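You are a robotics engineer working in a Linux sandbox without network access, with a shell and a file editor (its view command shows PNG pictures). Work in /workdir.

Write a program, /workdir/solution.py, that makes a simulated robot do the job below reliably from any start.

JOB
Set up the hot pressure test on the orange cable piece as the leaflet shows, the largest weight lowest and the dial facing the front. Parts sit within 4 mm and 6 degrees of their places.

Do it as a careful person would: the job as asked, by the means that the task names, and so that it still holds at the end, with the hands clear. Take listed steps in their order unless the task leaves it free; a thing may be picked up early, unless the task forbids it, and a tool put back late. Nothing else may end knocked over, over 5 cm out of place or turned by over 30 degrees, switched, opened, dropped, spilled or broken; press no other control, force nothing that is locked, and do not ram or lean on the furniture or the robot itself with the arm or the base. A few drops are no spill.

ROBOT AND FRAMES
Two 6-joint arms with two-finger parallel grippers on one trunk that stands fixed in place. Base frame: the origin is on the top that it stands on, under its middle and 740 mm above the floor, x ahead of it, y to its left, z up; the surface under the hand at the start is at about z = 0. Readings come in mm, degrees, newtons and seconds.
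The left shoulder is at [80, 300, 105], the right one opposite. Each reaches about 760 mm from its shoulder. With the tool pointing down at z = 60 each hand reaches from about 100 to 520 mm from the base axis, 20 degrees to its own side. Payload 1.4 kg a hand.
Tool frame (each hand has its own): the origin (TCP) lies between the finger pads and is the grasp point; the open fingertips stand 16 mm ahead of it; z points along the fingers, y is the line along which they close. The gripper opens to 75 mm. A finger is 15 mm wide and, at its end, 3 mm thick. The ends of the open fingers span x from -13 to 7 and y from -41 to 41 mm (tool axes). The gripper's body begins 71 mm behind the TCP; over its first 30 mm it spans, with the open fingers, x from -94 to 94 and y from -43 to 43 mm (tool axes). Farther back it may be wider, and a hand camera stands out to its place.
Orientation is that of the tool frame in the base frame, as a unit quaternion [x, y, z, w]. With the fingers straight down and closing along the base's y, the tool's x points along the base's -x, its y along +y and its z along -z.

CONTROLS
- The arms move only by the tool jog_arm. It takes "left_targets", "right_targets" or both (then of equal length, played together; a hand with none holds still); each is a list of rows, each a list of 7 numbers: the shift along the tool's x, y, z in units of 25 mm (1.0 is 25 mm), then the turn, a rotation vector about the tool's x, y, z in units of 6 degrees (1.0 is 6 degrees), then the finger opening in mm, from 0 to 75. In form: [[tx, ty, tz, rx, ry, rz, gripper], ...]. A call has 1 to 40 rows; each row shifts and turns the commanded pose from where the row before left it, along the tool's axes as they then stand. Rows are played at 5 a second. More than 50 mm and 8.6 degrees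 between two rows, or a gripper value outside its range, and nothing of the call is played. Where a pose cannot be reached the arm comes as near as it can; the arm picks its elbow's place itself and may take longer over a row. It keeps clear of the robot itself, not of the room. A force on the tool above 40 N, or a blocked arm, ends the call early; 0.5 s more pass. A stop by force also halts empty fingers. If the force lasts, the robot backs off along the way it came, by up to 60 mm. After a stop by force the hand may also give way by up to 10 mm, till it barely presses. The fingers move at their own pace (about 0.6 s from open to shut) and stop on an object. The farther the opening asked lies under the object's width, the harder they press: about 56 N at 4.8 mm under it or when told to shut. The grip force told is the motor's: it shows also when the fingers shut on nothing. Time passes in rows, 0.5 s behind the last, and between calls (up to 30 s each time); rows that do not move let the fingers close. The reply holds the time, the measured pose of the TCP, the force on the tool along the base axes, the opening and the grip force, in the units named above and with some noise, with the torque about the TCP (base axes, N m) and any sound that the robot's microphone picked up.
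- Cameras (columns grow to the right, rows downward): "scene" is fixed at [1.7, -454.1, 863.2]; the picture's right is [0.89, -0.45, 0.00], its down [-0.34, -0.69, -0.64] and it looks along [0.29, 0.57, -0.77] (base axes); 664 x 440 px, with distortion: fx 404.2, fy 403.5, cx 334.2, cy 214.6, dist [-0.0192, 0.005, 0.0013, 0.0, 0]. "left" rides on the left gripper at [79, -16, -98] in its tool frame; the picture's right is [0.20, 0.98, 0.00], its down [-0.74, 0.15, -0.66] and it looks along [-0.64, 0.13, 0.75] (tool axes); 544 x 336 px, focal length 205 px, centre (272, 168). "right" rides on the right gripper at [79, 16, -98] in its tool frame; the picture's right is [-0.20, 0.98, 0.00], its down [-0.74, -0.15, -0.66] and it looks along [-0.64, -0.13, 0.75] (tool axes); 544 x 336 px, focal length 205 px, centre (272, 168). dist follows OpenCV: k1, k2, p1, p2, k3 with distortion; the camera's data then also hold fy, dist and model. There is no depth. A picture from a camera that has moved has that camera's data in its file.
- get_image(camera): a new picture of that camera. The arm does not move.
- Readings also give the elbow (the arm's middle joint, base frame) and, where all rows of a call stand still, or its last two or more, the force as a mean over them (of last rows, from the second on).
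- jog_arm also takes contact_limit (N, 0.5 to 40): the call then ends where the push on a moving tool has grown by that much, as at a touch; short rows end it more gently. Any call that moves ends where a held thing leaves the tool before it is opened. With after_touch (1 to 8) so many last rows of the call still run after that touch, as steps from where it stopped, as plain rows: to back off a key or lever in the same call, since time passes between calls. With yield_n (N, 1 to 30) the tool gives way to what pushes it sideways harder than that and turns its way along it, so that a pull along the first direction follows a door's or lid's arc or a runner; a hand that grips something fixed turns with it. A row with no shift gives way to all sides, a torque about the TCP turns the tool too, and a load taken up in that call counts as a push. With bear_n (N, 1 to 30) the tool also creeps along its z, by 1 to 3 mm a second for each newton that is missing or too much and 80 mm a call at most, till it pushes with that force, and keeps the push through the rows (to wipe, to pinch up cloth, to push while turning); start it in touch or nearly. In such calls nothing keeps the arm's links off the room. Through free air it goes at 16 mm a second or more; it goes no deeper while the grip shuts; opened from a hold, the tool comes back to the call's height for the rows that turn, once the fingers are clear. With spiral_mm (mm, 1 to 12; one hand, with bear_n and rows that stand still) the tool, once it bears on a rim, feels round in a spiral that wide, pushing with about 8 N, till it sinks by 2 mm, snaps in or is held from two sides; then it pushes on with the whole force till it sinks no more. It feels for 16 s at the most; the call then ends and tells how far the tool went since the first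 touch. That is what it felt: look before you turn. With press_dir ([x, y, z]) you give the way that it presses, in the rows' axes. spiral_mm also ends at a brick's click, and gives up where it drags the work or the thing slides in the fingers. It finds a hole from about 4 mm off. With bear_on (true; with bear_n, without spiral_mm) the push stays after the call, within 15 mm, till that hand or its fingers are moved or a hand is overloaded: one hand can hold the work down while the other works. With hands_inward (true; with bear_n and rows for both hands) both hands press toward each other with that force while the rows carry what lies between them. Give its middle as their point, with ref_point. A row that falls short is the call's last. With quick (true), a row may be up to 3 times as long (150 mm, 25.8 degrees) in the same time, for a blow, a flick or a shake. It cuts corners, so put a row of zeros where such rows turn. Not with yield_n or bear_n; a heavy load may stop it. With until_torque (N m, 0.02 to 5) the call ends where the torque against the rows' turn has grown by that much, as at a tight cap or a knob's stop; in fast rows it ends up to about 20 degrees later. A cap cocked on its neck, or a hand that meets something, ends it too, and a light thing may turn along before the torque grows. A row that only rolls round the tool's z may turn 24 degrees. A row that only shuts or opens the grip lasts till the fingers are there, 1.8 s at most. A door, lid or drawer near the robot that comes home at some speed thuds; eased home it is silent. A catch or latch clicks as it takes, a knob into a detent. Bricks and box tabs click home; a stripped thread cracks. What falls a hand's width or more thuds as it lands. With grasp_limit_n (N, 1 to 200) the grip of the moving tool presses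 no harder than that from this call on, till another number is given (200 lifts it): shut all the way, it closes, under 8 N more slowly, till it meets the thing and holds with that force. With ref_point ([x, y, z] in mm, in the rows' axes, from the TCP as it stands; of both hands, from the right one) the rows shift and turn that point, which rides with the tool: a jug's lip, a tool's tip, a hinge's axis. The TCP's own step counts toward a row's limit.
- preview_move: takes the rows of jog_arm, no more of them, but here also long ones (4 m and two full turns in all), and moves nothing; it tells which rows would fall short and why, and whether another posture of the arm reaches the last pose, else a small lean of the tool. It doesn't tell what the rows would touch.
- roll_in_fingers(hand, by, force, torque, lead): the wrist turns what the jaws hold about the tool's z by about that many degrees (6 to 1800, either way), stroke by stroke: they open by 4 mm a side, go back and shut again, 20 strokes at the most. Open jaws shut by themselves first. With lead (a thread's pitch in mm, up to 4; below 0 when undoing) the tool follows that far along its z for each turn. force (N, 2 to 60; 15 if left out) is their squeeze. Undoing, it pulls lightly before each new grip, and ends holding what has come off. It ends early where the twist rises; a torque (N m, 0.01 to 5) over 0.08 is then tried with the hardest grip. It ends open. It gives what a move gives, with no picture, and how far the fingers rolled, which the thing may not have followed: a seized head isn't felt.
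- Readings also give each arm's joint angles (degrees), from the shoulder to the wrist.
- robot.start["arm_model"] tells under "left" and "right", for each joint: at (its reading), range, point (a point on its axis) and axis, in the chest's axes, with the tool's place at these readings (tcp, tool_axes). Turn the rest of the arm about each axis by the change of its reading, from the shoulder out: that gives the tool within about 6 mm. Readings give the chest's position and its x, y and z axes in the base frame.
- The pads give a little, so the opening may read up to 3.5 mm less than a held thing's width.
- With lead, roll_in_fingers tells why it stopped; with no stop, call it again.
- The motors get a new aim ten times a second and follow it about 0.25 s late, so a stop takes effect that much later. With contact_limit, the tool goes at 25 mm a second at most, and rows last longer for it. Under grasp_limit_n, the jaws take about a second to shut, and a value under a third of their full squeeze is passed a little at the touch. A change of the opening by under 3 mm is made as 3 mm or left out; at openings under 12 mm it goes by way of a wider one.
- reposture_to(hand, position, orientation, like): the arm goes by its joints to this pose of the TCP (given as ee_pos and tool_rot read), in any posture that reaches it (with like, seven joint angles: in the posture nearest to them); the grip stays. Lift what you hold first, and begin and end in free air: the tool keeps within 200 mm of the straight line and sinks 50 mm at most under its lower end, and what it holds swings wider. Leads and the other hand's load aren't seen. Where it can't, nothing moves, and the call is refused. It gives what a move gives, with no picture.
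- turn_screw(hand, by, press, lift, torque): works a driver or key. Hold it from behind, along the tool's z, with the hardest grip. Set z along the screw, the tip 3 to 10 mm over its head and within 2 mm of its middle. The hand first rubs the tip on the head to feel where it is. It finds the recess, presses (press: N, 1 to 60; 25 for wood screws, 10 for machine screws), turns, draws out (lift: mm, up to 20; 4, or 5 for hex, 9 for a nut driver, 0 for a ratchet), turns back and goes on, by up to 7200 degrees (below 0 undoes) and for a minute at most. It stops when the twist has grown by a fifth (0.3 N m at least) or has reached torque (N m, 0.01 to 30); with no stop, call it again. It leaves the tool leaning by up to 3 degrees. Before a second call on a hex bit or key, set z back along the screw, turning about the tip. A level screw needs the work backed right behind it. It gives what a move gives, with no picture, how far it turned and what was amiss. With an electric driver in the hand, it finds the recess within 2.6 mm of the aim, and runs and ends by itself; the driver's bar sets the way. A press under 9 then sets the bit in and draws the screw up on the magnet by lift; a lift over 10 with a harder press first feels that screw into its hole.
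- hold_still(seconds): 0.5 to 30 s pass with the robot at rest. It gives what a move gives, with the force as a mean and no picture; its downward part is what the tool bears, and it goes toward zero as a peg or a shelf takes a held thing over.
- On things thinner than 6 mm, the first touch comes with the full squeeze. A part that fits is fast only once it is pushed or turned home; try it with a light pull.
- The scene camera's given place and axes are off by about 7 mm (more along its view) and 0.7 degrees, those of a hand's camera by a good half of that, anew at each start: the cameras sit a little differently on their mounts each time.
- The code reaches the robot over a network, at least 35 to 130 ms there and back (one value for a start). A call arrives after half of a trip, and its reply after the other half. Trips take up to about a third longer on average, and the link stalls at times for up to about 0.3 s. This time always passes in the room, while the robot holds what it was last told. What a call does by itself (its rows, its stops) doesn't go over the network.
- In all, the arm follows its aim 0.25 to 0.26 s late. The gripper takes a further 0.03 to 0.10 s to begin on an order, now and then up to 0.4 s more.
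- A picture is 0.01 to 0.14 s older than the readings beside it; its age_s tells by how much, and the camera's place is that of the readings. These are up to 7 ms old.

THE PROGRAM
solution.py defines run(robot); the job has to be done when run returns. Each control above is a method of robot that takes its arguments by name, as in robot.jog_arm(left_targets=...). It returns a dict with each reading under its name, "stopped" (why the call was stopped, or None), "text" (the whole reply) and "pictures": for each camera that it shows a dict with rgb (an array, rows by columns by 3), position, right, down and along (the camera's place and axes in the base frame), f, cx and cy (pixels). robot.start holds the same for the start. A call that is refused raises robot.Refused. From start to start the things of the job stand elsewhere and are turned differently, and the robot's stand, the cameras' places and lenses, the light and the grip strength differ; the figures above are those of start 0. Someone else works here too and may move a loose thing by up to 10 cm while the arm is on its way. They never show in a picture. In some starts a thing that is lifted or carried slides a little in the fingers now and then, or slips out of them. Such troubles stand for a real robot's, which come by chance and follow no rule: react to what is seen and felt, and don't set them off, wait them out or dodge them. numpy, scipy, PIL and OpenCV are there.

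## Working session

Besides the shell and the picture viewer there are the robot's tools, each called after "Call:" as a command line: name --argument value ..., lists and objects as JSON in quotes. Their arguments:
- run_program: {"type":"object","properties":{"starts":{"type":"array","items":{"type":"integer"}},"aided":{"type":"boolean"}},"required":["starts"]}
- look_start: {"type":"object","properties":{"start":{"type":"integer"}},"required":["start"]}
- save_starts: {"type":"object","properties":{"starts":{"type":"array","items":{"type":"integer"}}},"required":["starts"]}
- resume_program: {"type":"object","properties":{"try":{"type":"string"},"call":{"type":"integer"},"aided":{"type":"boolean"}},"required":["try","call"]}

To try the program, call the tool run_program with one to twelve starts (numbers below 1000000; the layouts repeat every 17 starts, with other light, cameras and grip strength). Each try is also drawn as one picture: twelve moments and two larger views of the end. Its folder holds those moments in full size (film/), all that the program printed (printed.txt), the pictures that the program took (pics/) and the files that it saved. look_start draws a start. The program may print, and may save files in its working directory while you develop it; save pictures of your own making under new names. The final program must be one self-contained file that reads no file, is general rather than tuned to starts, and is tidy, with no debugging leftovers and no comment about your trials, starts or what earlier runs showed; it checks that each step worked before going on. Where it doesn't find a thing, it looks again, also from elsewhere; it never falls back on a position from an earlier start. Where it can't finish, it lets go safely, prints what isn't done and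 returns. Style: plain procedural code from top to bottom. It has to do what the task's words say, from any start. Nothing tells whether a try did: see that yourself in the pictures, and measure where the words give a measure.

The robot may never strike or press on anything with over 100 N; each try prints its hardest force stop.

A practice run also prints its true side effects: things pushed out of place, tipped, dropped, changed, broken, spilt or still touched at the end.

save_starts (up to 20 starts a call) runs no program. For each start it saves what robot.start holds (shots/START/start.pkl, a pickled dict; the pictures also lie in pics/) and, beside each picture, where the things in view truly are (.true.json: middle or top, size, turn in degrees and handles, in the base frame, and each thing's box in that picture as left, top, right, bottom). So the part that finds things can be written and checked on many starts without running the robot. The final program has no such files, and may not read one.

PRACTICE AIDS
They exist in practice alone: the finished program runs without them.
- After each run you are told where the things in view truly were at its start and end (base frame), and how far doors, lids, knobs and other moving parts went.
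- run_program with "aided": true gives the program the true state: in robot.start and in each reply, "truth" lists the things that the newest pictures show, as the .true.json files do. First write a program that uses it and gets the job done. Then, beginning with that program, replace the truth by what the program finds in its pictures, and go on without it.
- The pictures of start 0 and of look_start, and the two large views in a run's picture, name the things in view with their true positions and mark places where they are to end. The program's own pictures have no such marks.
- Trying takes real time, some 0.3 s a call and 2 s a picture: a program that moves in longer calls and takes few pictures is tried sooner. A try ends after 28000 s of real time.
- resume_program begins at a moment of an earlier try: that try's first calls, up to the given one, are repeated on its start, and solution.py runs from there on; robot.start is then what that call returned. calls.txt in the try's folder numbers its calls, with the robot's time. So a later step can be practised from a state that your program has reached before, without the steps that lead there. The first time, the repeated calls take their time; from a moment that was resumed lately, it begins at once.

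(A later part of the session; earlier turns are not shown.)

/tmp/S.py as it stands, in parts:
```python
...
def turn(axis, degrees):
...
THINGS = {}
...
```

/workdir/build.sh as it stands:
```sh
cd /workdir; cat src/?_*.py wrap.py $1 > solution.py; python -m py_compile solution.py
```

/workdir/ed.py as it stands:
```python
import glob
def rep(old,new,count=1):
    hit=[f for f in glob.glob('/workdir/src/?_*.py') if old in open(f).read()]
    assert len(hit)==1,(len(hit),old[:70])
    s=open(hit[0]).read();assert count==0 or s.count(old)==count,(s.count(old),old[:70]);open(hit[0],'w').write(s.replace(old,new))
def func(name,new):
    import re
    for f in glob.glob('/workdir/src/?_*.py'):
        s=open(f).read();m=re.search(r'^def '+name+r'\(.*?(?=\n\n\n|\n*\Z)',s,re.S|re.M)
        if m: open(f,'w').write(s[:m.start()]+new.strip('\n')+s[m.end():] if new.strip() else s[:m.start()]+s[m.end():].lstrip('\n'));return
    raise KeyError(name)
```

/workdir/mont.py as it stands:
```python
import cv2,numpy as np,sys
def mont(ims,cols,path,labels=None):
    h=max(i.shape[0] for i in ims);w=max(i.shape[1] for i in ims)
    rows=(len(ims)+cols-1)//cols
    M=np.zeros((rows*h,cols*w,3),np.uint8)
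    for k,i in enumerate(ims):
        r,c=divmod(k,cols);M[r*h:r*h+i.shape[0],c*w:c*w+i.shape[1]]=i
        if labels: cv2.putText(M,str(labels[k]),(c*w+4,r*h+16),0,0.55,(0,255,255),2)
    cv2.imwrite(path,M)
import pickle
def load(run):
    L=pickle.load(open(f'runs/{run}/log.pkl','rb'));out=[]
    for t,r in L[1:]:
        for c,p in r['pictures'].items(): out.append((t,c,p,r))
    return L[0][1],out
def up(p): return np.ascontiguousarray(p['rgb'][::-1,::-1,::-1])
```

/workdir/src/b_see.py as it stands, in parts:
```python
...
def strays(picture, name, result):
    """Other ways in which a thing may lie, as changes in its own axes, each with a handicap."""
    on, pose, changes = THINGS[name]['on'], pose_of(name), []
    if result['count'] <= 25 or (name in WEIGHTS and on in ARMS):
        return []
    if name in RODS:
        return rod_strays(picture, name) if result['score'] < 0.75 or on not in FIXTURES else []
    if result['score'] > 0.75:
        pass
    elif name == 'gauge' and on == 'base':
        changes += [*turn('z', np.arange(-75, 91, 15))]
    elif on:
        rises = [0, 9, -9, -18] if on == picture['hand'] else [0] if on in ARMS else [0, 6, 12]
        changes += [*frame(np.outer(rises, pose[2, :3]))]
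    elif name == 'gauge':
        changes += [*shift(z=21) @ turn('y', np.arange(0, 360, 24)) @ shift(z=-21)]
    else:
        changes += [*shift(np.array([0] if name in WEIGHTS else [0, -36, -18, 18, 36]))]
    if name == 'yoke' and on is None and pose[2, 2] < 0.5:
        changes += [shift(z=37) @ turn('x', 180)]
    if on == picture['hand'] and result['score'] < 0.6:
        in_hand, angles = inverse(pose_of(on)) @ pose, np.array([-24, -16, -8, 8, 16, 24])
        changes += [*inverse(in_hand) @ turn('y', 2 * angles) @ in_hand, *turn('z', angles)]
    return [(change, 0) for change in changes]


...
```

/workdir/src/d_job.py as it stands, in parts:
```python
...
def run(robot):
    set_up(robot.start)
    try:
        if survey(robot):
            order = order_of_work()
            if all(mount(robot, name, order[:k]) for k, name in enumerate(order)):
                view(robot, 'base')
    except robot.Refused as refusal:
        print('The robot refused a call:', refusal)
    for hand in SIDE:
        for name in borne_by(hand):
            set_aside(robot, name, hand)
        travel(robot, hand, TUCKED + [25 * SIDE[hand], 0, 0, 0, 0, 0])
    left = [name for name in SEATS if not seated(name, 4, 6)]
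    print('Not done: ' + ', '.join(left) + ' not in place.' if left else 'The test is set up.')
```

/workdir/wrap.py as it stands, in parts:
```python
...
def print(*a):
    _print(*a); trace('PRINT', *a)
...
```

```bash
cd /workdir && cat t33.py; export OMP_NUM_THREADS=1; cat > e.py <<'EOF'
from ed import *
rep("""        changes += [*turn('z', np.arange(-75, 91, 15))]
""", """        return [(change, 10 * (THINGS[name]['sightings'] > 1)) for change in turn('z', np.arange(-75, 91, 15))]
""")
rep("""    except robot.Refused as refusal:
        print('The robot refused a call:', refusal)
""", """    except (robot.Refused, ValueError) as trouble:
        print('The work broke off:', trouble)
""")
EOF
python e.py; bash build.sh; time python t33.py gauge
```

```text
from dev import *
S=fresh();D=getlog('025_start111');h,rgb=at_look(S,D,58)
names=sys.argv[1].split(',')
S.ROOM['space']=np.full(S.HOME.shape,500.)
for n in list(S.THINGS): del S.THINGS[n]
S.MEAN[:]=0
for name in names:
  name=[n for n in S.NAMES if n.startswith(name)][0]
  print(name,len(S.grasp_table(name)))
  lies={'cable':S.LIES[name][1:],'yoke':S.LIES[name][1:],'gauge':S.LIES[name]}.get(name,S.LIES[name][:1])
  e=S.corners(S.SHAPES[name]);mid=(e.min(0)+e.max(0))/2
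  for lie in lies:
    lie=S.frame(-(lie[:3]@[*mid,1])*[1,1,0])@lie
    for x in range(200,19,-20):
        row=''
        for y in range(-140,-461,-20):
            n=ok=0
            for yaw in ([0] if 'weight' in name else (0,90,180,270) if name in('gauge','yoke') else (0,45,90,135)):
                P=S.shift(x,y,0)@S.turn('z',yaw)@lie;pts=S.carry(P,S.SKIN[name])
                if np.hypot(pts[:,0]-60,pts[:,1]+300).min()<52 or ((np.abs(pts[:,0]-60)<36)&(np.abs(pts[:,1]+300)<100)).any(): continue
                S.put(name,None,P,np.zeros(6));n+=1
                tools,widths,costs=zip(*S.grasp_table(name))
                ok+=any(S.rate_grasps(hand,name,P@S.SAME[name],None,tools,widths,costs).max()>0 for hand in('right','left'))
            row+=' #' if not n else ' .' if ok==n else ' %d'%(n-ok)
        print('%4d'%x,row,flush=True)
    S.THINGS.pop(name)
gauge 424
 200  . . . . . . . . . . . . . . . . .
 180  . . . . . . . . . . . . . . . . .
 160  . . . . . . . 1 1 1 1 . . . . . .
 140  . . . 1 1 1 2 2 2 2 2 1 1 1 . . .
 120  . . . . # # # # # # # # # . . 2 .
 100  . . . # # # # # # # # # # # . 1 .
  80  . 1 # # # # # # # # # # # # # 1 .
  60  1 1 # # # # # # # # # # # # # . .
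  40  1 2 # # # # # # # # # # # # # 1 .
  20  1 1 1 # # # # # # # # # # # . 1 .
 200  . . . . . . . . . . . . . . . . .
 180  . . . . . . . . . . . . . . . . .
 160  . . . . . . . 1 1 1 1 . . . . . .
 140  . . . 1 1 1 2 2 2 2 2 1 1 1 . . .
 120  . . . . # # # # # # # # # . . 2 .
 100  . . . # # # # # # # # # # # . 1 .
  80  . 1 # # # # # # # # # # # # # 1 .
  60  1 1 # # # # # # # # # # # # # . .
  40  1 2 # # # # # # # # # # # # # 1 .
  20  1 1 1 # # # # # # # # # # # . 1 .
real	0m42.922s
user	0m37.753s
sys	0m5.056s
```

Call:
run_program --starts '[111,116,117,118,119,120,121,122,123,124,125,126]'

```text
start 111: the program ran to its end; ended at 1359 s after 755 calls; force stops 0; side effects: none; picture: runs/026_start111/film.png
truly, at the start (base frame, mm): guide rod middle [475.0, 226.0, 83.0], turned -110.0 degrees; guide rod middle [458.0, 179.0, 83.0], turned -110.0 degrees; cable test piece middle [402.0, -371.0, 31.0], turned -5.0 degrees; load yoke middle [138.0, 22.0, 37.0], turned -122.0 degrees; large ring weight middle [180.0, -256.0, 6.0], turned -139.0 degrees; medium ring weight middle [199.0, -159.0, 5.0], turned -85.0 degrees; small ring weight middle [301.0, -282.0, 4.0], turned -104.0 degrees; gauge bridge middle [305.0, 155.0, 11.0], turned 60.0 degrees; dent gauge middle [167.0, 126.0, 10.0], turned -99.0 degrees; plywood yoke rest middle [410.0, -283.0, 17.0], turned -95.0 degrees; drilled plywood holder middle [455.0, 170.0, 24.0], turned -110.0 degrees; pressure rig base middle [300.0, -20.0, 22.0], turned -90.0 degrees; leaflet middle [659.0, -1.0, 133.0], turned -91.0 degrees
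truly, at the end (base frame, mm): guide rod middle [300.0, 35.0, 91.0], turned -152.0 degrees; guide rod middle [300.0, -75.0, 91.0], turned -164.0 degrees; cable test piece middle [298.0, -20.0, 46.0], turned 0.0 degrees; load yoke middle [300.0, -20.0, 94.0], turned -90.0 degrees; large ring weight middle [300.0, -21.0, 86.0], turned -44.0 degrees; medium ring weight middle [299.0, -20.0, 97.0], turned -93.0 degrees; small ring weight middle [299.0, -21.0, 106.0], turned -67.0 degrees; gauge bridge middle [300.0, -20.0, 160.0], turned 90.0 degrees; dent gauge middle [299.0, -20.0, 185.0], turned -90.0 degrees; plywood yoke rest middle [410.0, -283.0, 17.0], turned -95.0 degrees; drilled plywood holder middle [455.0, 170.0, 24.0], turned -110.0 degrees; pressure rig base middle [300.0, -20.0, 22.0], turned -90.0 degrees
The inner rod did not go in.
The right arm stopped: stopped in row 5 (right hand): the held thing left the tool; the commanded pose is now the measured one
The small weight slipped out of the fingers.
The test is set up.

start 116: the program ran to its end; ended at 700 s after 365 calls; force stops 0; side effects: none; picture: runs/026_start116/film.png
truly, at the start (base frame, mm): guide rod middle [438.0, 417.0, 83.0], turned -94.0 degrees; guide rod middle [435.0, 367.0, 83.0], turned -94.0 degrees; cable test piece middle [447.0, -290.0, 31.0], turned 8.0 degrees; load yoke middle [542.0, -124.0, 12.0], turned -99.0 degrees; large ring weight middle [184.0, -188.0, 6.0], turned -87.0 degrees; medium ring weight middle [261.0, -96.0, 5.0], turned -127.0 degrees; small ring weight middle [249.0, -176.0, 4.0], turned -67.0 degrees; gauge bridge middle [203.0, 268.0, 11.0], turned -80.0 degrees; dent gauge middle [156.0, 131.0, 10.0], turned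 -61.0 degrees; drilled plywood holder middle [434.0, 357.0, 24.0], turned -94.0 degrees; plywood yoke rest middle [434.0, -203.0, 17.0], turned -82.0 degrees; pressure rig base middle [300.0, 80.0, 22.0], turned -90.0 degrees; leaflet middle [652.0, 93.0, 133.0], turned -88.0 degrees
truly, at the end (base frame, mm): guide rod middle [300.0, 135.0, 91.0], turned -150.0 degrees; guide rod middle [300.0, 25.0, 91.0], turned -149.0 degrees; cable test piece middle [298.0, 80.0, 46.0], turned 0.0 degrees; load yoke middle [299.0, 80.0, 94.0], turned -90.0 degrees; large ring weight middle [299.0, 80.0, 86.0], turned -104.0 degrees; medium ring weight middle [299.0, 80.0, 97.0], turned -150.0 degrees; small ring weight middle [299.0, 81.0, 106.0], turned -63.0 degrees; gauge bridge middle [300.0, 80.0, 160.0], turned -90.0 degrees; dent gauge middle [300.0, 80.0, 185.0], turned -91.0 degrees; drilled plywood holder middle [434.0, 357.0, 24.0], turned -93.0 degrees; plywood yoke rest middle [434.0, -203.0, 17.0], turned -82.0 degrees; pressure rig base middle [300.0, 80.0, 22.0], turned -90.0 degrees
The test is set up.

start 117: the program ran to its end; ended at 781 s after 407 calls; force stops 0; side effects: none; picture: runs/026_start117/film.png
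truly, at the start (base frame, mm): guide rod middle [379.0, 492.0, 83.0], turned -97.0 degrees; guide rod middle [372.0, 442.0, 83.0], turned -97.0 degrees; cable test piece middle [443.0, -191.0, 31.0], turned 4.0 degrees; load yoke middle [324.0, -6.0, 37.0], turned -162.0 degrees; large ring weight middle [186.0, 17.0, 6.0], turned -102.0 degrees; medium ring weight middle [294.0, 15.0, 5.0], turned 2.0 degrees; small ring weight middle [127.0, -186.0, 4.0], turned 110.0 degrees; gauge bridge middle [217.0, 389.0, 11.0], turned 125.0 degrees; dent gauge middle [420.0, 128.0, 10.0], turned 154.0 degrees; drilled plywood holder middle [371.0, 432.0, 24.0], turned -97.0 degrees; plywood yoke rest middle [436.0, -103.0, 17.0], turned -86.0 degrees; pressure rig base middle [300.0, 180.0, 22.0], turned -90.0 degrees; leaflet middle [617.0, 303.0, 133.0], turned -91.0 degrees
truly, at the end (base frame, mm): guide rod middle [300.0, 235.0, 91.0], turned -135.0 degrees; guide rod middle [299.0, 125.0, 91.0], turned 134.0 degrees; cable test piece middle [298.0, 180.0, 46.0], turned 0.0 degrees; load yoke middle [299.0, 180.0, 94.0], turned -90.0 degrees; large ring weight middle [299.0, 180.0, 86.0], turned -133.0 degrees; medium ring weight middle [298.0, 180.0, 97.0], turned -1.0 degrees; small ring weight middle [298.0, 180.0, 106.0], turned -124.0 degrees; gauge bridge middle [299.0, 180.0, 160.0], turned 89.0 degrees; dent gauge middle [299.0, 180.0, 185.0], turned -91.0 degrees; drilled plywood holder middle [371.0, 432.0, 24.0], turned -97.0 degrees; pressure rig base middle [300.0, 180.0, 22.0], turned -90.0 degrees; leaflet middle [617.0, 303.0, 133.0], turned -91.0 degrees; plywood yoke rest middle [436.0, -103.0, 17.0], turned -85.0 degrees
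The inner rod did not go in.
The test is set up.

start 118: the program ran to its end; ended at 682 s after 345 calls; force stops 0; side effects: none; picture: runs/026_start118/film.png
truly, at the start (base frame, mm): guide rod middle [362.0, 285.0, 83.0], turned -84.0 degrees; guide rod middle [368.0, 235.0, 83.0], turned -84.0 degrees; cable test piece middle [428.0, -385.0, 31.0], turned 14.0 degrees; load yoke middle [259.0, -344.0, 37.0], turned -67.0 degrees; large ring weight middle [160.0, -194.0, 6.0], turned -76.0 degrees; medium ring weight middle [204.0, -115.0, 5.0], turned 64.0 degrees; small ring weight middle [227.0, -366.0, 4.0], turned -118.0 degrees; gauge bridge middle [112.0, 77.0, 11.0], turned -50.0 degrees; dent gauge middle [272.0, 268.0, 10.0], turned -119.0 degrees; plywood yoke rest middle [407.0, -300.0, 17.0], turned -76.0 degrees; drilled plywood holder middle [369.0, 225.0, 24.0], turned -84.0 degrees; pressure rig base middle [300.0, -20.0, 22.0], turned -90.0 degrees; leaflet middle [640.0, 32.0, 133.0], turned -96.0 degrees
truly, at the end (base frame, mm): guide rod middle [300.0, -75.0, 91.0], turned -60.0 degrees; guide rod middle [300.0, 35.0, 91.0], turned -121.0 degrees; cable test piece middle [300.0, -20.0, 46.0], turned 0.0 degrees; load yoke middle [300.0, -20.0, 94.0], turned -90.0 degrees; large ring weight middle [300.0, -21.0, 86.0], turned 6.0 degrees; medium ring weight middle [299.0, -20.0, 97.0], turned 68.0 degrees; small ring weight middle [299.0, -21.0, 106.0], turned 31.0 degrees; gauge bridge middle [300.0, -20.0, 160.0], turned -90.0 degrees; dent gauge middle [300.0, -20.0, 185.0], turned -91.0 degrees; drilled plywood holder middle [369.0, 225.0, 24.0], turned -84.0 degrees; plywood yoke rest middle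 [407.0, -300.0, 17.0], turned -76.0 degrees; pressure rig base middle [300.0, -20.0, 22.0], turned -90.0 degrees
The outer rod did not go in.
The test is set up.

start 119: the program ran to its end; ended at 697 s after 361 calls; force stops 0; side effects: none; picture: runs/026_start119/film.png
truly, at the start (base frame, mm): guide rod middle [388.0, 454.0, 83.0], turned -104.0 degrees; guide rod middle [376.0, 406.0, 83.0], turned -104.0 degrees; cable test piece middle [412.0, -302.0, 31.0], turned -7.0 degrees; load yoke middle [469.0, 67.0, 37.0], turned 174.0 degrees; large ring weight middle [165.0, -126.0, 6.0], turned -69.0 degrees; medium ring weight middle [286.0, -73.0, 5.0], turned -113.0 degrees; small ring weight middle [140.0, -208.0, 4.0], turned -76.0 degrees; gauge bridge middle [153.0, 290.0, 11.0], turned -78.0 degrees; dent gauge middle [394.0, 265.0, 10.0], turned -35.0 degrees; drilled plywood holder middle [373.0, 396.0, 24.0], turned -104.0 degrees; plywood yoke rest middle [423.0, -215.0, 17.0], turned -97.0 degrees; pressure rig base middle [300.0, 80.0, 22.0], turned -90.0 degrees; leaflet middle [669.0, 93.0, 133.0], turned -92.0 degrees
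truly, at the end (base frame, mm): guide rod middle [300.0, 135.0, 91.0], turned -164.0 degrees; guide rod middle [300.0, 25.0, 91.0], turned 179.0 degrees; cable test piece middle [300.0, 80.0, 46.0], turned 0.0 degrees; load yoke middle [300.0, 80.0, 94.0], turned -90.0 degrees; large ring weight middle [300.0, 80.0, 86.0], turned -37.0 degrees; medium ring weight middle [300.0, 80.0, 97.0], turned -126.0 degrees; small ring weight middle [300.0, 80.0, 106.0], turned 92.0 degrees; gauge bridge middle [301.0, 80.0, 160.0], turned 90.0 degrees; dent gauge middle [302.0, 80.0, 185.0], turned -91.0 degrees; drilled plywood holder middle [376.0, 399.0, 24.0], turned -103.0 degrees; plywood yoke rest middle [424.0, -214.0, 17.0], turned -97.0 degrees; pressure rig base middle [300.0, 80.0, 22.0], turned -90.0 degrees
The right arm stopped: stopped in row 5 (right hand): the held thing left the tool; the commanded pose is now the measured one
The small weight slipped out of the fingers.
The left arm stopped: stopped in row 4 (left hand): the held thing left the tool; the commanded pose is now the measured one
The bridge slipped out of the fingers.
The test is set up.

start 120: the program ran to its end; ended at 564 s after 297 calls; force stops 0; side effects: none; picture: runs/026_start120/film.png
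truly, at the start (base frame, mm): guide rod middle [411.0, 359.0, 83.0], turned -71.0 degrees; guide rod middle [428.0, 312.0, 83.0], turned -71.0 degrees; cable test piece middle [458.0, -264.0, 31.0], turned 20.0 degrees; load yoke middle [229.0, -48.0, 35.0], turned -11.0 degrees; large ring weight middle [255.0, -177.0, 6.0], turned 53.0 degrees; medium ring weight middle [221.0, -92.0, 5.0], turned -113.0 degrees; small ring weight middle [279.0, -266.0, 4.0], turned -80.0 degrees; gauge bridge middle [427.0, 22.0, 11.0], turned 49.0 degrees; dent gauge middle [231.0, 293.0, 10.0], turned 146.0 degrees; drilled plywood holder middle [431.0, 303.0, 24.0], turned -71.0 degrees; plywood yoke rest middle [428.0, -181.0, 17.0], turned -70.0 degrees; leaflet middle [628.0, 184.0, 133.0], turned -88.0 degrees; pressure rig base middle [300.0, 80.0, 22.0], turned -90.0 degrees
truly, at the end (base frame, mm): guide rod middle [300.0, 25.0, 91.0], turned -137.0 degrees; guide rod middle [300.0, 135.0, 91.0], turned -106.0 degrees; cable test piece middle [298.0, 80.0, 46.0], turned 0.0 degrees; load yoke middle [299.0, 80.0, 94.0], turned -90.0 degrees; large ring weight middle [299.0, 80.0, 86.0], turned 43.0 degrees; medium ring weight middle [299.0, 80.0, 97.0], turned -82.0 degrees; small ring weight middle [299.0, 79.0, 106.0], turned -6.0 degrees; gauge bridge middle [300.0, 80.0, 160.0], turned 90.0 degrees; dent gauge middle [300.0, 80.0, 185.0], turned -87.0 degrees; drilled plywood holder middle [431.0, 303.0, 24.0], turned -71.0 degrees; plywood yoke rest middle [428.0, -181.0, 17.0], turned -70.0 degrees; pressure rig base middle [300.0, 80.0, 22.0], turned -90.0 degrees
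The test is set up.

start 121: the program ran to its end; ended at 703 s after 362 calls; force stops 0; side effects: none; picture: runs/026_start121/film.png
truly, at the start (base frame, mm): guide rod middle [422.0, 333.0, 83.0], turned -66.0 degrees; guide rod middle [442.0, 287.0, 83.0], turned -66.0 degrees; cable test piece middle [379.0, -313.0, 31.0], turned 0.0 degrees; load yoke middle [163.0, 10.0, 37.0], turned 103.0 degrees; large ring weight middle [289.0, -199.0, 6.0], turned -79.0 degrees; medium ring weight middle [179.0, 19.0, 5.0], turned -120.0 degrees; small ring weight middle [214.0, -145.0, 4.0], turned -98.0 degrees; gauge bridge middle [197.0, 205.0, 11.0], turned 79.0 degrees; dent gauge middle [469.0, 23.0, 10.0], turned 142.0 degrees; drilled plywood holder middle [446.0, 278.0, 24.0], turned -66.0 degrees; plywood yoke rest middle [379.0, -225.0, 17.0], turned -90.0 degrees; pressure rig base middle [300.0, 80.0, 22.0], turned -90.0 degrees; leaflet middle [661.0, 123.0, 133.0], turned -91.0 degrees
truly, at the end (base frame, mm): guide rod middle [300.0, 25.0, 91.0], turned 15.0 degrees; guide rod middle [300.0, 135.0, 91.0], turned -94.0 degrees; cable test piece middle [299.0, 80.0, 46.0], turned -180.0 degrees; load yoke middle [299.0, 80.0, 94.0], turned 90.0 degrees; large ring weight middle [299.0, 80.0, 86.0], turned -82.0 degrees; medium ring weight middle [300.0, 81.0, 97.0], turned -125.0 degrees; small ring weight middle [299.0, 81.0, 106.0], turned -53.0 degrees; gauge bridge middle [301.0, 80.0, 160.0], turned 90.0 degrees; dent gauge middle [302.0, 80.0, 185.0], turned -90.0 degrees; plywood yoke rest middle [379.0, -226.0, 17.0], turned -90.0 degrees; drilled plywood holder middle [446.0, 278.0, 24.0], turned -66.0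 degrees; pressure rig base middle [300.0, 80.0, 22.0], turned -90.0 degrees
The gauge did not go in.
The test is set up.

start 122: the program ran to its end; ended at 750 s after 376 calls; force stops 0; side effects: none; picture: runs/026_start122/film.png
truly, at the start (base frame, mm): guide rod middle [408.0, 367.0, 83.0], turned -99.0 degrees; guide rod middle [400.0, 317.0, 83.0], turned -99.0 degrees; cable test piece middle [442.0, -343.0, 31.0], turned 6.0 degrees; load yoke middle [199.0, -310.0, 37.0], turned -89.0 degrees; large ring weight middle [333.0, -258.0, 6.0], turned -80.0 degrees; medium ring weight middle [404.0, -69.0, 5.0], turned -153.0 degrees; small ring weight middle [256.0, -198.0, 4.0], turned -99.0 degrees; gauge bridge middle [265.0, 325.0, 11.0], turned 22.0 degrees; dent gauge middle [463.0, 57.0, 10.0], turned 34.0 degrees; drilled plywood holder middle [398.0, 308.0, 24.0], turned -99.0 degrees; plywood yoke rest middle [433.0, -256.0, 17.0], turned -84.0 degrees; pressure rig base middle [300.0, 30.0, 22.0], turned -90.0 degrees; leaflet middle [610.0, 13.0, 133.0], turned -89.0 degrees
truly, at the end (base frame, mm): guide rod middle [300.0, 85.0, 91.0], turned -151.0 degrees; guide rod middle [300.0, -25.0, 91.0], turned -165.0 degrees; cable test piece middle [299.0, 30.0, 46.0], turned 0.0 degrees; load yoke middle [299.0, 30.0, 94.0], turned 90.0 degrees; large ring weight middle [299.0, 29.0, 86.0], turned 78.0 degrees; medium ring weight middle [299.0, 30.0, 97.0], turned -102.0 degrees; small ring weight middle [298.0, 30.0, 106.0], turned -112.0 degrees; gauge bridge middle [299.0, 30.0, 160.0], turned -90.0 degrees; dent gauge middle [299.0, 30.0, 185.0], turned -89.0 degrees; drilled plywood holder middle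 [398.0, 308.0, 24.0], turned -99.0 degrees; plywood yoke rest middle [433.0, -257.0, 17.0], turned -84.0 degrees; pressure rig base middle [300.0, 30.0, 22.0], turned -90.0 degrees
The right arm stopped: stopped in row 14 (right hand): the held thing left the tool; the commanded pose is now the measured one
The medium weight slipped out of the fingers.
The test is set up.

start 123: the program ran to its end; ended at 769 s after 414 calls; force stops 0; side effects: none; picture: runs/026_start123/film.png
truly, at the start (base frame, mm): guide rod middle [695.0, -137.0, 83.0], turned -166.0 degrees; guide rod middle [647.0, -149.0, 83.0], turned -166.0 degrees; cable test piece middle [133.0, -101.0, 31.0], turned -103.0 degrees; load yoke middle [77.0, 81.0, 37.0], turned 171.0 degrees; large ring weight middle [247.0, 19.0, 6.0], turned -155.0 degrees; medium ring weight middle [342.0, 58.0, 5.0], turned 139.0 degrees; small ring weight middle [146.0, 135.0, 4.0], turned -174.0 degrees; gauge bridge middle [621.0, 105.0, 11.0], turned -73.0 degrees; dent gauge middle [418.0, -156.0, 10.0], turned -59.0 degrees; leaflet middle [366.0, -373.0, 133.0], turned -176.0 degrees; plywood yoke rest middle [219.0, -121.0, 17.0], turned 167.0 degrees; pressure rig base middle [480.0, 0.0, 22.0], turned 180.0 degrees; drilled plywood holder middle [637.0, -151.0, 24.0], turned -166.0 degrees
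truly, at the end (base frame, mm): guide rod middle [535.0, 0.0, 91.0], turned -89.0 degrees; guide rod middle [425.0, 0.0, 91.0], turned -149.0 degrees; cable test piece middle [480.0, 0.0, 46.0], turned 90.0 degrees; load yoke middle [480.0, 0.0, 94.0], turned 0.0 degrees; large ring weight middle [480.0, 1.0, 86.0], turned -44.0 degrees; medium ring weight middle [480.0, 1.0, 97.0], turned 92.0 degrees; small ring weight middle [481.0, 0.0, 106.0], turned -173.0 degrees; gauge bridge middle [480.0, 0.0, 160.0], turned 0.0 degrees; dent gauge middle [480.0, -1.0, 185.0], turned 180.0 degrees; pressure rig base middle [480.0, 0.0, 22.0], turned 180.0 degrees; plywood yoke rest middle [220.0, -121.0, 17.0], turned 167.0 degrees; drilled plywood holder middle [614.0, -158.0, 24.0], turned -166.0 degrees; leaflet middle [366.0, -373.0, 133.0], turned -176.0 degrees
The outer rod did not go in.
The test is set up.

start 124: the program ran to its end; ended at 988 s after 515 calls; force stops 0; side effects: none; picture: runs/026_start124/film.png
truly, at the start (base frame, mm): guide rod middle [351.0, 41.0, 83.0], turned -127.0 degrees; guide rod middle [321.0, 1.0, 83.0], turned -127.0 degrees; cable test piece middle [315.0, -559.0, 31.0], turned 8.0 degrees; load yoke middle [129.0, -678.0, 12.0], turned -154.0 degrees; large ring weight middle [150.0, -474.0, 6.0], turned 42.0 degrees; medium ring weight middle [140.0, -387.0, 5.0], turned -76.0 degrees; small ring weight middle [153.0, -577.0, 4.0], turned -100.0 degrees; gauge bridge middle [-22.0, -159.0, 11.0], turned -83.0 degrees; dent gauge middle [345.0, -205.0, 10.0], turned 154.0 degrees; leaflet middle [537.0, -282.0, 133.0], turned -98.0 degrees; plywood yoke rest middle [302.0, -472.0, 17.0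], turned -82.0 degrees; pressure rig base middle [200.0, -220.0, 22.0], turned -90.0 degrees; drilled plywood holder middle [315.0, -7.0, 24.0], turned -127.0 degrees
truly, at the end (base frame, mm): guide rod middle [200.0, -165.0, 91.0], turned -165.0 degrees; guide rod middle [200.0, -275.0, 91.0], turned 143.0 degrees; cable test piece middle [200.0, -220.0, 46.0], turned -180.0 degrees; load yoke middle [199.0, -220.0, 94.0], turned 90.0 degrees; large ring weight middle [199.0, -220.0, 86.0], turned -161.0 degrees; medium ring weight middle [199.0, -219.0, 97.0], turned -71.0 degrees; small ring weight middle [199.0, -219.0, 106.0], turned -33.0 degrees; gauge bridge middle [200.0, -219.0, 160.0], turned -90.0 degrees; dent gauge middle [199.0, -219.0, 185.0], turned -92.0 degrees; plywood yoke rest middle [303.0, -472.0, 17.0], turned -82.0 degrees; pressure rig base middle [200.0, -220.0, 22.0], turned -90.0 degrees; leaflet middle [558.0, -282.0, 133.0], turned -93.0 degrees
The outer rod did not go in.
The right arm stopped: stopped in row 32 (right hand): the held thing left the tool; the commanded pose is now the measured one
The yoke slipped out of the fingers.
The test is set up.

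start 125: the program ran to its end; ended at 675 s after 344 calls; force stops 0; side effects: none; picture: runs/026_start125/film.png
truly, at the start (base frame, mm): guide rod middle [268.0, 423.0, 83.0], turned -80.0 degrees; guide rod middle [277.0, 374.0, 83.0], turned -80.0 degrees; cable test piece middle [379.0, -252.0, 31.0], turned -26.0 degrees; load yoke middle [508.0, -136.0, 40.0], turned 112.0 degrees; large ring weight middle [215.0, -200.0, 6.0], turned -105.0 degrees; medium ring weight middle [156.0, -53.0, 5.0], turned -65.0 degrees; small ring weight middle [283.0, -186.0, 4.0], turned -107.0 degrees; gauge bridge middle [378.0, 466.0, 11.0], turned 96.0 degrees; dent gauge middle [183.0, 66.0, 10.0], turned 90.0 degrees; plywood yoke rest middle [418.0, -174.0, 17.0], turned -116.0 degrees; drilled plywood holder middle [279.0, 364.0, 24.0], turned -80.0 degrees; pressure rig base middle [300.0, 80.0, 22.0], turned -90.0 degrees
truly, at the end (base frame, mm): guide rod middle [300.0, 25.0, 91.0], turned 149.0 degrees; guide rod middle [300.0, 135.0, 91.0], turned -133.0 degrees; cable test piece middle [298.0, 80.0, 46.0], turned 0.0 degrees; load yoke middle [300.0, 80.0, 94.0], turned 90.0 degrees; large ring weight middle [299.0, 79.0, 86.0], turned -92.0 degrees; medium ring weight middle [299.0, 80.0, 97.0], turned -8.0 degrees; small ring weight middle [299.0, 80.0, 106.0], turned -68.0 degrees; gauge bridge middle [300.0, 80.0, 160.0], turned -90.0 degrees; dent gauge middle [300.0, 80.0, 185.0], turned -89.0 degrees; drilled plywood holder middle [279.0, 364.0, 24.0], turned -80.0 degrees; plywood yoke rest middle [408.0, -175.0, 17.0], turned -113.0 degrees; pressure rig base middle [300.0, 80.0, 22.0], turned -90.0 degrees
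The test is set up.

start 126: the program ran to its end; ended at 832 s after 440 calls; force stops 0; side effects: none; picture: runs/026_start126/film.png
truly, at the start (base frame, mm): guide rod middle [427.0, 356.0, 83.0], turned -103.0 degrees; guide rod middle [416.0, 307.0, 83.0], turned -103.0 degrees; cable test piece middle [433.0, -282.0, 31.0], turned 10.0 degrees; load yoke middle [299.0, -87.0, 37.0], turned -69.0 degrees; large ring weight middle [167.0, -188.0, 6.0], turned -101.0 degrees; medium ring weight middle [218.0, -61.0, 5.0], turned -62.0 degrees; small ring weight middle [300.0, -306.0, 4.0], turned 179.0 degrees; gauge bridge middle [146.0, 68.0, 11.0], turned 73.0 degrees; dent gauge middle [466.0, 105.0, 10.0], turned -153.0 degrees; drilled plywood holder middle [414.0, 297.0, 24.0], turned -103.0 degrees; plywood yoke rest middle [418.0, -196.0, 17.0], turned -80.0 degrees; pressure rig base middle [300.0, 80.0, 22.0], turned -90.0 degrees; leaflet middle [657.0, 63.0, 133.0], turned -96.0 degrees
truly, at the end (base frame, mm): guide rod middle [300.0, 135.0, 91.0], turned -135.0 degrees; guide rod middle [300.0, 25.0, 91.0], turned 90.0 degrees; cable test piece middle [298.0, 80.0, 46.0], turned 0.0 degrees; load yoke middle [299.0, 80.0, 94.0], turned -90.0 degrees; large ring weight middle [299.0, 80.0, 86.0], turned -130.0 degrees; medium ring weight middle [299.0, 80.0, 97.0], turned -67.0 degrees; small ring weight middle [299.0, 80.0, 106.0], turned -51.0 degrees; gauge bridge middle [300.0, 80.0, 160.0], turned 90.0 degrees; dent gauge middle [299.0, 80.0, 185.0], turned -89.0 degrees; drilled plywood holder middle [414.0, 297.0, 24.0], turned -102.0 degrees; plywood yoke rest middle [418.0, -196.0, 17.0], turned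 -80.0 degrees; pressure rig base middle [300.0, 80.0, 22.0], turned -90.0 degrees
The outer rod did not go in.
The right arm stopped: stopped in row 3 (right hand): the held thing left the tool; the commanded pose is now the measured one
The yoke slipped out of the fingers.
The test is set up.
```

```bash
cd /workdir && cat tt.sh; grep -v '  look' runs/026_start123/trace.txt | head -60 | cut -c1-200
```

```text
#!/bin/bash
# tt.sh RUN a b [keep regex of names]
k=${4:-xxx}
awk -F'[[ ]' -v a=$2 -v b=$3 '$2>=a && $2<=b' runs/$1/trace.txt | python -c "
import sys,re
for l in sys.stdin:
    l=re.sub(r' ([a-z]{3})[-+?]\d+/\d+',lambda m:m.group(0) if re.match('$k',m.group(1)) else '',l.rstrip())
    print(re.sub(r' +',' ',re.sub(r' \d+s\]',']',l))[:150])"
[4 4s]       gauge flipped 0.11 17.66
[20 12s] found [] -76.52
[20 14s] direct inner rod 138 107.14
[20 14s] plan inner rod right 12 base lean 50.35
[23 15s] pick inner rod off [-0.6 -0.   0.   0.2 -0.1 -0.1] to go [ 50.8  13.6 -51.3  -0.2   0.5  -0.5]
[28 15s] pick inner rod off [-0.6  0.1  0.   0.3 -0.1 -0. ] to go [ 0.   1.1  2.4  0.1 -0.1 -0. ]
[30 15s] gap 11.0 12
[36 17s] insert inner rod merit 26.78 [0. 0.]
[39 19s] over [-3.3 -3.8 12.9 -1.8  2.   0. ]
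[44 19s] over [ 0.8 -0.4  7.  -0.1 -0.1  0. ]
[46 19s]    lag [3.4 1.5 5.7] [ 0.2 -0.7  0.3]
[47 19s]    lag [ 2.8  2.3 -1.2] [0.3 1.2 0.8]
[48 20s]    lag [2.6 2.4 4.2] [ 0.1  0.2 -0.2]
[49 20s]    lag [3.6 1.8 2.5] [-1.3 -1.   2.1]
[50 20s] down [ 3.5  2.2  1.1  0.8 -1.2 -0.1] [-1.3 -1.   2.1]
[54 21s] seated? inner rod [ 3.5  1.6 -0.9  0.7 -1.6 -0.1]
[54 21s] seated? inner rod [ 3.5  1.6 -0.9  0.7 -1.6 -0.1]
[54 22s] direct outer rod 77 97.55
[54 22s] plan outer rod right 12 base lean 60.41
[57 22s] pick outer rod off [-0.8 -0.8 -0.1 -0.   0.1 -0.1] to go [ 60.3 -20.  -43.3  -1.1   1.1   0.1]
[62 23s] pick outer rod off [-0.8 -0.6 -0.2 -0.   0.3 -0.1] to go [-0.5 -0.7  1.2 -0.3  0.5 -0. ]
[63 23s] gap 11.0 12
[67 25s] insert outer rod merit 25.6 [0. 0.]
[69 26s] over [-4.5 -2.2  7.6 -1.4  2.3 -0.7]
[77 26s] over [ 0.1  1.3  8.1  0.1 -0.1  0.2]
[84 26s]    lag [ 1.   1.9 13.1] [-1.2 -0.5  3. ]
[85 26s]    lag [ 1.3  4.1 13.1] [-0.6 -2.3  5.4]
[85 26s] PRINT The outer rod did not go in.
[87 27s] insert outer rod merit 25.96 [-0.5 -1.4]
[90 28s] watch [-102.7 -121.7  292.4] [ 0.7 -0.5 -0.4]
[91 29s]       strayed holder [18.  0.  0.] 42.06 8.52 0.96
[91 29s] over [-1.6 -3.  26.3 -0.5  0.2 -0.3]
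[95 31s] over [ 1.3 -1.4 10.3 -0.6  0.1 -0.2]
[102 31s]    lag [1.8 1.6 5.3] [ 1.2  0.8 -0.4]
[103 31s]    lag [ 1.8  1.8 -2.2] [-2.3 -0.5 -0.6]
[104 33s]    entered [ 1.7  1.7 -2.1]
[105 33s]    lag [2.1 1.3 4.9] [ 0.8 -0.1  0.1]
[106 33s]    lag [2.3 1.6 1.5] [-2.9 -2.2  1.6]
[108 34s] down [ 1.4  2.  -0.5  0.3 -0.3  0. ] [-2.9 -2.2  1.6]
[112 35s] seated? outer rod [ 1.   0.8 -0.7  0.1  0.1 -0. ]
[112 35s] seated? outer rod [ 1.   0.8 -0.7  0.1  0.1 -0. ]
[112 36s] direct cable 24 96.27
[112 36s] plan cable right 22 base lean 15.48
[116 37s]       strayed gauge [0. 0. 0.] 38.86 19.26 0.77
[116 38s] pick cable off [ 2.7  2.2  0.9  0.  -0.  -0.2] to go [ -3.6 -13.9 -51.9  -1.1   1.7  -0.7]
[121 38s] pick cable off [ 2.8  2.2  0.4  0.1 -0.  -0.3] to go [-1.   1.2 -0.  -0.1  0.1  0. ]
[123 38s] gap 20.9 22
[125 39s]       strayed yoke [18.  0.  0.] 15.31 7.06 0.64
[125 39s] insert cable merit 19.26 [0. 0.]
[129 41s] over [ 0.7  0.6 25.5  0.1  0.4 -0.4]
[131 41s] over [ 1.7  0.3 11.6 -0.  -0.2 -0. ]
[136 41s]    lag [-1.  0. -0.] [-0.2 -0.4  0.4]
[137 42s] down [ 0.1  0.5 -0.9 -0.   0.1  0. ] [-0.2 -0.4  0.4]
[142 42s] watch [ 89.6 -50.3 238.3] [ 0.4  0.3 -0.9]
[144 43s] watch [  36.4 -119.8  365.8] [ 0.3 -0.2 -0.9]
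[145 44s] seated? cable [ 0.5  0.2 -1.3  0.8  0.1  0.3]
[145 44s] seated? cable [ 0.5  0.2 -1.3  0.8  0.1  0.3]
[145 46s] direct yoke 87 -946.3
[145 49s] via 112.68 108.32 [240.  185.5   0. ]
[145 49s] plan yoke left 10 None lean 29.89
```

View /workdir/runs/026_start124/film.png

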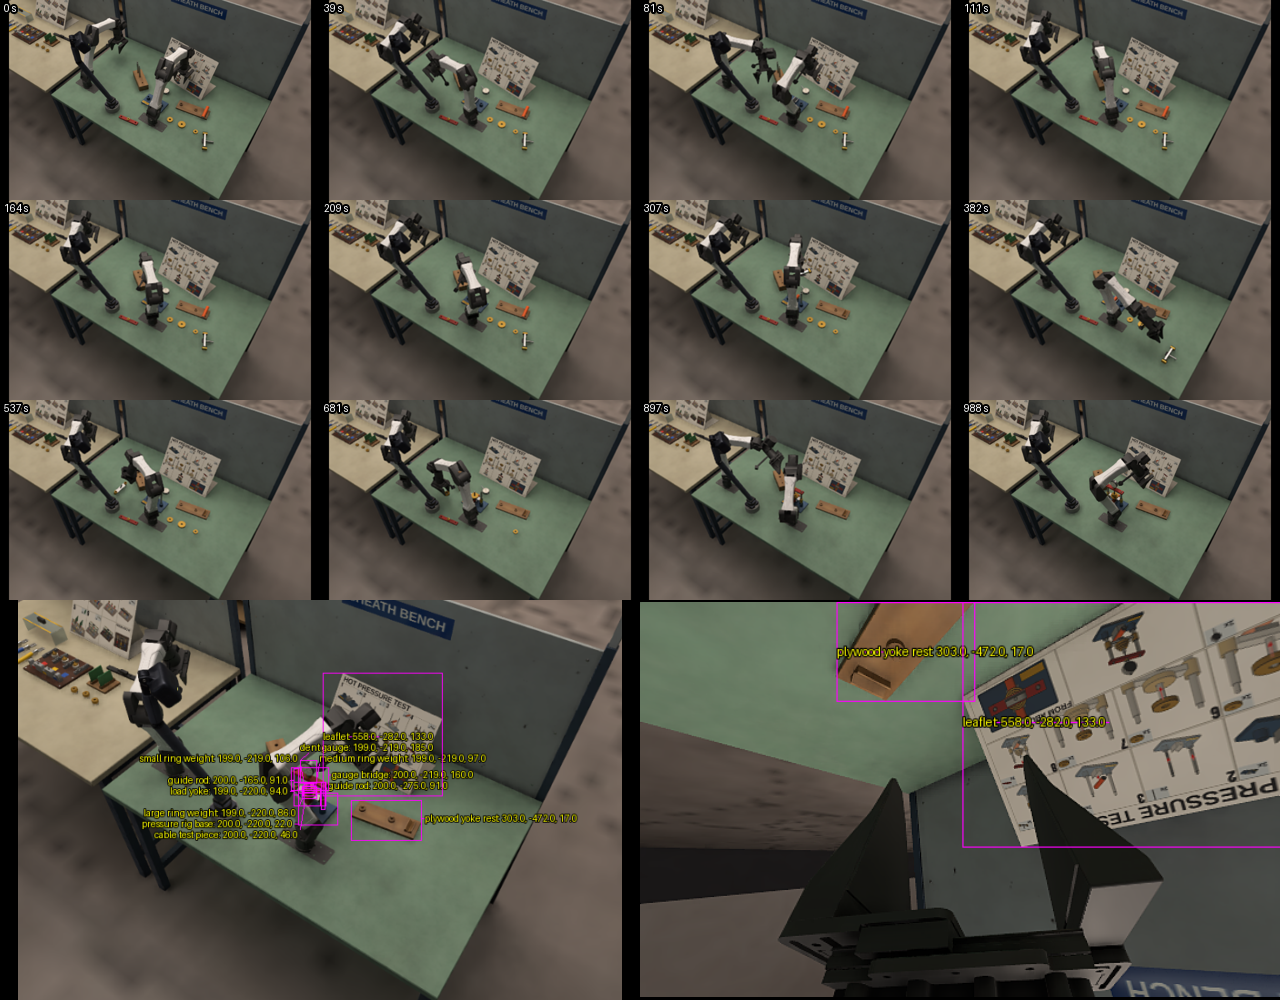

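```bash
cd /workdir && ls runs/026_start124/film | head -20; python - <<'EOF'
import cv2,glob,numpy as np
fs=sorted(glob.glob('runs/026_start124/film/*'))
ims=[cv2.imread(f) for f in fs]
print([i.shape for i in ims][:3])
a=cv2.cvtColor(ims[0],cv2.COLOR_BGR2GRAY)
h,w=a.shape
x0,x1,y0,y1=int(w*0.64),int(w*0.72),int(h*0.36),int(h*0.5)
t=a[y0:y1,x0:x1]
for f,i in zip(fs,ims):
    if i.shape!=ims[0].shape: continue
    g=cv2.cvtColor(i,cv2.COLOR_BGR2GRAY)
    r=cv2.matchTemplate(g[y0-20:y1+20,x0-20:x1+20],t,cv2.TM_CCOEFF_NORMED);_,m,_,l=cv2.minMaxLoc(r);print(f,round(m,2),l[0]-20,l[1]-20)
EOF
head -12 runs/026_start124/calls.txt | cut -c1-150; grep -v '  look' runs/026_start124/trace.txt | grep -E 'plan|PRINT|watch' | cut -c1-150
```

```text
00_0s.png
01_39s.png
02_81s.png
03_111s.png
04_164s.png
05_209s.png
06_307s.png
07_382s.png
08_537s.png
09_681s.png
10_897s.png
11_988s.png
[(400, 640, 3), (400, 640, 3), (400, 640, 3)]
runs/026_start124/film/00_0s.png 1.0 0 0
runs/026_start124/film/01_39s.png 0.98 0 0
runs/026_start124/film/02_81s.png 0.98 0 0
runs/026_start124/film/03_111s.png 0.98 0 0
runs/026_start124/film/04_164s.png 0.98 0 0
runs/026_start124/film/05_209s.png 0.98 0 0
runs/026_start124/film/06_307s.png 0.98 0 0
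runs/026_start124/film/07_382s.png 0.98 0 0
runs/026_start124/film/08_537s.png 0.91 5 -5
runs/026_start124/film/09_681s.png 0.91 5 -5
runs/026_start124/film/10_897s.png 0.91 5 -5
runs/026_start124/film/11_988s.png 0.9 5 -5
1 5.9 s jog_arm
2 6.0 s get_image
3 9.8 s jog_arm
4 9.9 s get_image
5 19.1 s jog_arm
6 19.2 s get_image
7 27.4 s jog_arm
8 27.5 s get_image
9 32.2 s jog_arm
10 39.2 s jog_arm
11 39.3 s get_image
12 45.9 s jog_arm
[25 18s] plan inner rod right 12 base lean 19.73
[51 25s] plan outer rod right 12 base lean 20.16
[73 28s] PRINT The outer rod did not go in.
[78 31s] watch [  26.9 -123.1  272.6] [ 0.  -0.9 -0.4]
[93 36s] plan cable right 22 base lean 15.41
[123 42s] watch [ 135.5 -112.7  224.8] [-0.2  0.5 -0.9]
[125 43s] watch [ -19.2 -125.5  239.7] [-0.1 -0.6 -0.8]
[126 45s] plan yoke right 10 None lean 0.79
[153 53s] plan yoke right 10 None lean 14.4
[183 61s] plan yoke right 10 None lean 14.33
[195 65s] PRINT The right arm stopped: stopped in row 32 (right hand): the held thing left the tool; the commanded pose is now the measured one
[196 65s] PRINT The yoke slipped out of the fingers.
[201 69s] plan yoke right 12 None lean 16.14
[226 76s] plan yoke left 10 None lean 15.96
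[258 82s] plan yoke right 10 base lean 53.9
[297 88s] plan large weight right 52 base lean 13.66
[328 97s] plan medium weight right 42 None lean 4.25
[349 104s] plan medium weight right 42 base lean 30.01
[376 109s] plan small weight right 32 base lean 19.31
[403 114s] plan bridge right 17 base lean 27.86
[426 120s] plan gauge right 53 None lean 0.4
[449 126s] plan gauge right 53 base lean 39.38
[464 129s] watch [ 51.1 -63.8 242.8] [ 0.3 -0.8 -0.4]
[488 134s] watch [ -5.5 -81.7 224.9] [ 0.4 -0.7 -0.6]
[490 135s] watch [-109.4  -74.1  185.5] [ 0.1 -0.9 -0.5]
[491 136s] plan gauge left 20 base lean 58.89
[508 143s] watch [  -9.1 -116.3  224.8] [ 0.4 -0.5 -0.8]
[510 144s] watch [-66.5 -38.6 210.8] [ 0.8 -0.5 -0.4]
[515 146s] PRINT The test is set up.
```

```bash
cd /workdir && cat dev.py | head -40; awk '$2>380 && $2<540' runs/026_start124/calls.txt | sed -n '1p;$p'; ./tt.sh 026_start124 183 262 yok | grep -v lag; python - <<'EOF'
import json,glob
f=glob.glob('shots/*/pics/*scene*.true.json')[0]
d=json.load(open(f));print([t for t in (d if isinstance(d,list) else d.get('things',d.values())) if 'leaf' in str(t)][:1])
EOF
```

```text
import sys,pickle,time,types,glob,os
import numpy as np,cv2
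from mont import *
np.set_printoptions(precision=2,suppress=True,linewidth=170)
def fresh(parts='abcdef'):
    m=types.ModuleType('S');src=''.join(open(f).read() for f in sorted(glob.glob('/workdir/'+os.environ.get('SRC','src')+'/?_*.py')) if os.path.basename(f)[0] in parts)
    open('/tmp/S.py','w').write(src);m.trace=lambda *a:None;exec(compile(src,'/tmp/S.py','exec'),m.__dict__);return m
TN={'base':'pressure rig base','holder':'drilled plywood holder','rest':'plywood yoke rest','bridge':'gauge bridge','cable':'cable test piece','yoke':'load yoke','large weight':'large ring weight','medium weight':'medium ring weight','small weight':'small ring weight','gauge':'dent gauge','outer rod':'guide rod','inner rod':'guide rod'}
def err(S,name,truth):
    T=S.pose_of(name);e=S.corners(S.SHAPES[name]);c=S.carry(T,[(e.min(0)+e.max(0))/2])[0]
    ts=[t for t in truth if t['name']==TN[name]]
    if not ts: return None
    t=min(ts,key=lambda t:np.linalg.norm(c-t['centre']));yaw=np.degrees(np.arctan2(T[1,0],T[0,0]))
    dy=0 if 'weight' in name or 'rod' in name else (yaw-t['yaw']+90)%180-90
    return np.r_[c-t['centre']+[0,0,11*(name=='rest')],dy,np.degrees(np.arccos(abs(T[2,2])))-t['tilt']]
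def draw(S,pic,rgb,s=2,names=None):
    im=cv2.resize(np.ascontiguousarray(rgb[...,::-1]),None,fx=s,fy=s,interpolation=cv2.INTER_CUBIC);h=pic['hand'];txt=[]
    def one(n,T,col,label):
        P,_,sd,*_=S.contour(pic,S.SHAPES[n],T,S.scenery(h,[o for o in S.THINGS if o!=n and not S.THINGS[o]['lost']]));uv=S.project(h,S.carry(T,P))
        for u in uv: cv2.circle(im,tuple(((u+.5)*s*16-8).round().astype(int)),int(5*s),col,-1,cv2.LINE_AA,4)
        if len(uv): txt.append((label,uv.mean(0)*s,col))
    for n in S.THINGS:
        if names and n not in names: continue
        f=pic['fits'].get(n,{});ok=pic['seen'].get(n)
        one(n,S.inverse(S.camera_of(h))@S.pose_of(n),(255,0,255) if ok else (255,255,0) if ok is None else (0,0,255),'%s %.2f/%d'%(n[:3],f.get('score',0),f.get('count',0)))
    for r in pic.get('tried',[]):
        if r['count'] and pic['fits'].get(r['name']) is not r: one(r['name'],r['pose'],(0,255,255),'?%s %.2f'%(r['name'][:3],r['merit']))
    im=np.ascontiguousarray(im[::-1,::-1])
    for l,u,col in txt: cv2.putText(im,l,(int(im.shape[1]-u[0])-30,int(im.shape[0]-u[1])-22),0,.42,col,1,cv2.LINE_AA)
    return im
import zlib,json
def restore(S,blob):
    d=pickle.loads(blob);S.MEAN[:]=d['MEAN'];S.COVARIANCE[:]=d['COVARIANCE']
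    for k in('ARMS','THINGS','ROOM'):
        (k=='ROOM' or getattr(S,k).clear());getattr(S,k).update({a:(b.astype(float) if isinstance(b,np.ndarray) else b) for a,b in d[k].items()})
    S.SOCKETS.update(d.get('SOCKETS',{}))
    for a in S.ARMS.values(): a.setdefault('setbacks',np.zeros((0,6)))
    for t in S.THINGS.values(): t.setdefault('sightings',0);t.setdefault('misses',0)
def rundir(run): return sorted(glob.glob(f'/workdir/runs/{run}'))[-1]
def getlog(run): return pickle.load(open(rundir(run)+'/log.pkl','rb'))
182 382.0 s jog_arm
259 539.3 s jog_arm
[183] look 53 r yok+84/214
[183] direct yoke 16 -947.53
[183] via 91.52 -947.53 [207.2 70. 11.4]
[183] plan yoke right 10 None lean 14.33
[186] look 54 r yok+85/278
[186] pick yoke off [ 0.2 -0.8 0.6 -0.3 -0.1 0.3] to go [ 2.3 -15.7 -83.9 1.7 0. 0.6]
[190] look 55 r yok+67/459
[190] pick yoke off [ 0.2 -0.9 0.7 -0.6 -0. 0.3] to go [ 1.1 -0. -1. 0. 0.2 -0.2]
[191] gap 8.9 10
[193] look 56 r yok+76/400
[193] lay yoke 24.06 [207.2 70. 11.4]
[195] PRINT The right arm stopped: stopped in row 32 (right hand): the held thing left the tool; the commanded pose is now the measured one
[196] PRINT The yoke slipped out of the fingers.
[199] look 57 r yok-19/83
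[201] look 58 r yok+80/154
[201] direct yoke 16 -947.51
[201] via 78.3 -947.51 [132.8 70. 11.4]
[201] plan yoke right 12 None lean 16.14
[204] look 59 r yok+74/284
[204] pick yoke off [ 0.1 0.2 -0.2 -0.5 0.5 -0.6] to go [ 3.1 19.8 -72.9 -0.3 0.9 -0.7]
[207] look 60 r yok+67/280
[207] pick yoke off [-0.4 -0.7 0.4 -1. 0.3 -0.7] to go [-0.9 -1.2 1.2 -0.4 -0.1 -0.3]
[209] gap 11.8 12
[211] look 61 r yok+81/150
[211] lay yoke 20.03 [132.8 70. 11.4]
[214] look 62 r yok+87/150
[226] look 63 r yok+67/276
[226] direct yoke 16 -947.87
[226] via 96.27 104.54 [170. 84.5 0. ]
[226] plan yoke left 10 None lean 15.96
[230] look 64 l yok+83/369
[230] pick yoke off [-0.6 -0.3 1.2 -0.1 0.4 0.2] to go [-21.1 -0.1 -71.3 0.5 1.1 -0.1]
[234] look 65 l yok+78/482
[234] pick yoke off [-0.6 -0.3 1.6 -0.1 1. 0.3] to go [-0.4 -0.3 0.1 -0.1 0.6 0.2]
[235] gap 9.4 10
[237] look 66 l yok+91/518
[239] look 67 l yok+91/450
[239] lay yoke 25.79 [170. 84.5 0. ]
[241] look 68 l yok+87/392
[255] look 69 l yok+76/252
[258] look 70 r yok+88/144
[258] direct yoke 16 104.05
[258] plan yoke right 10 base lean 53.9
[261] look 71 r yok+74/226
[261] pick yoke off [-0.2 -0.7 -0. -0.7 -0.2 -0.1] to go [ -3.2 56.9 -45. -1.2 -0.3 0.2]
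[{'name': 'leaflet', 'centre': [610.0, 13.0, 133.0], 'size': [420.0, 193.0, 265.0], 'yaw': -89.0, 'tilt': 0, 'foot_top_z': [0.0, 265.0], 'box': [333, 30, 528, 208]}]
```

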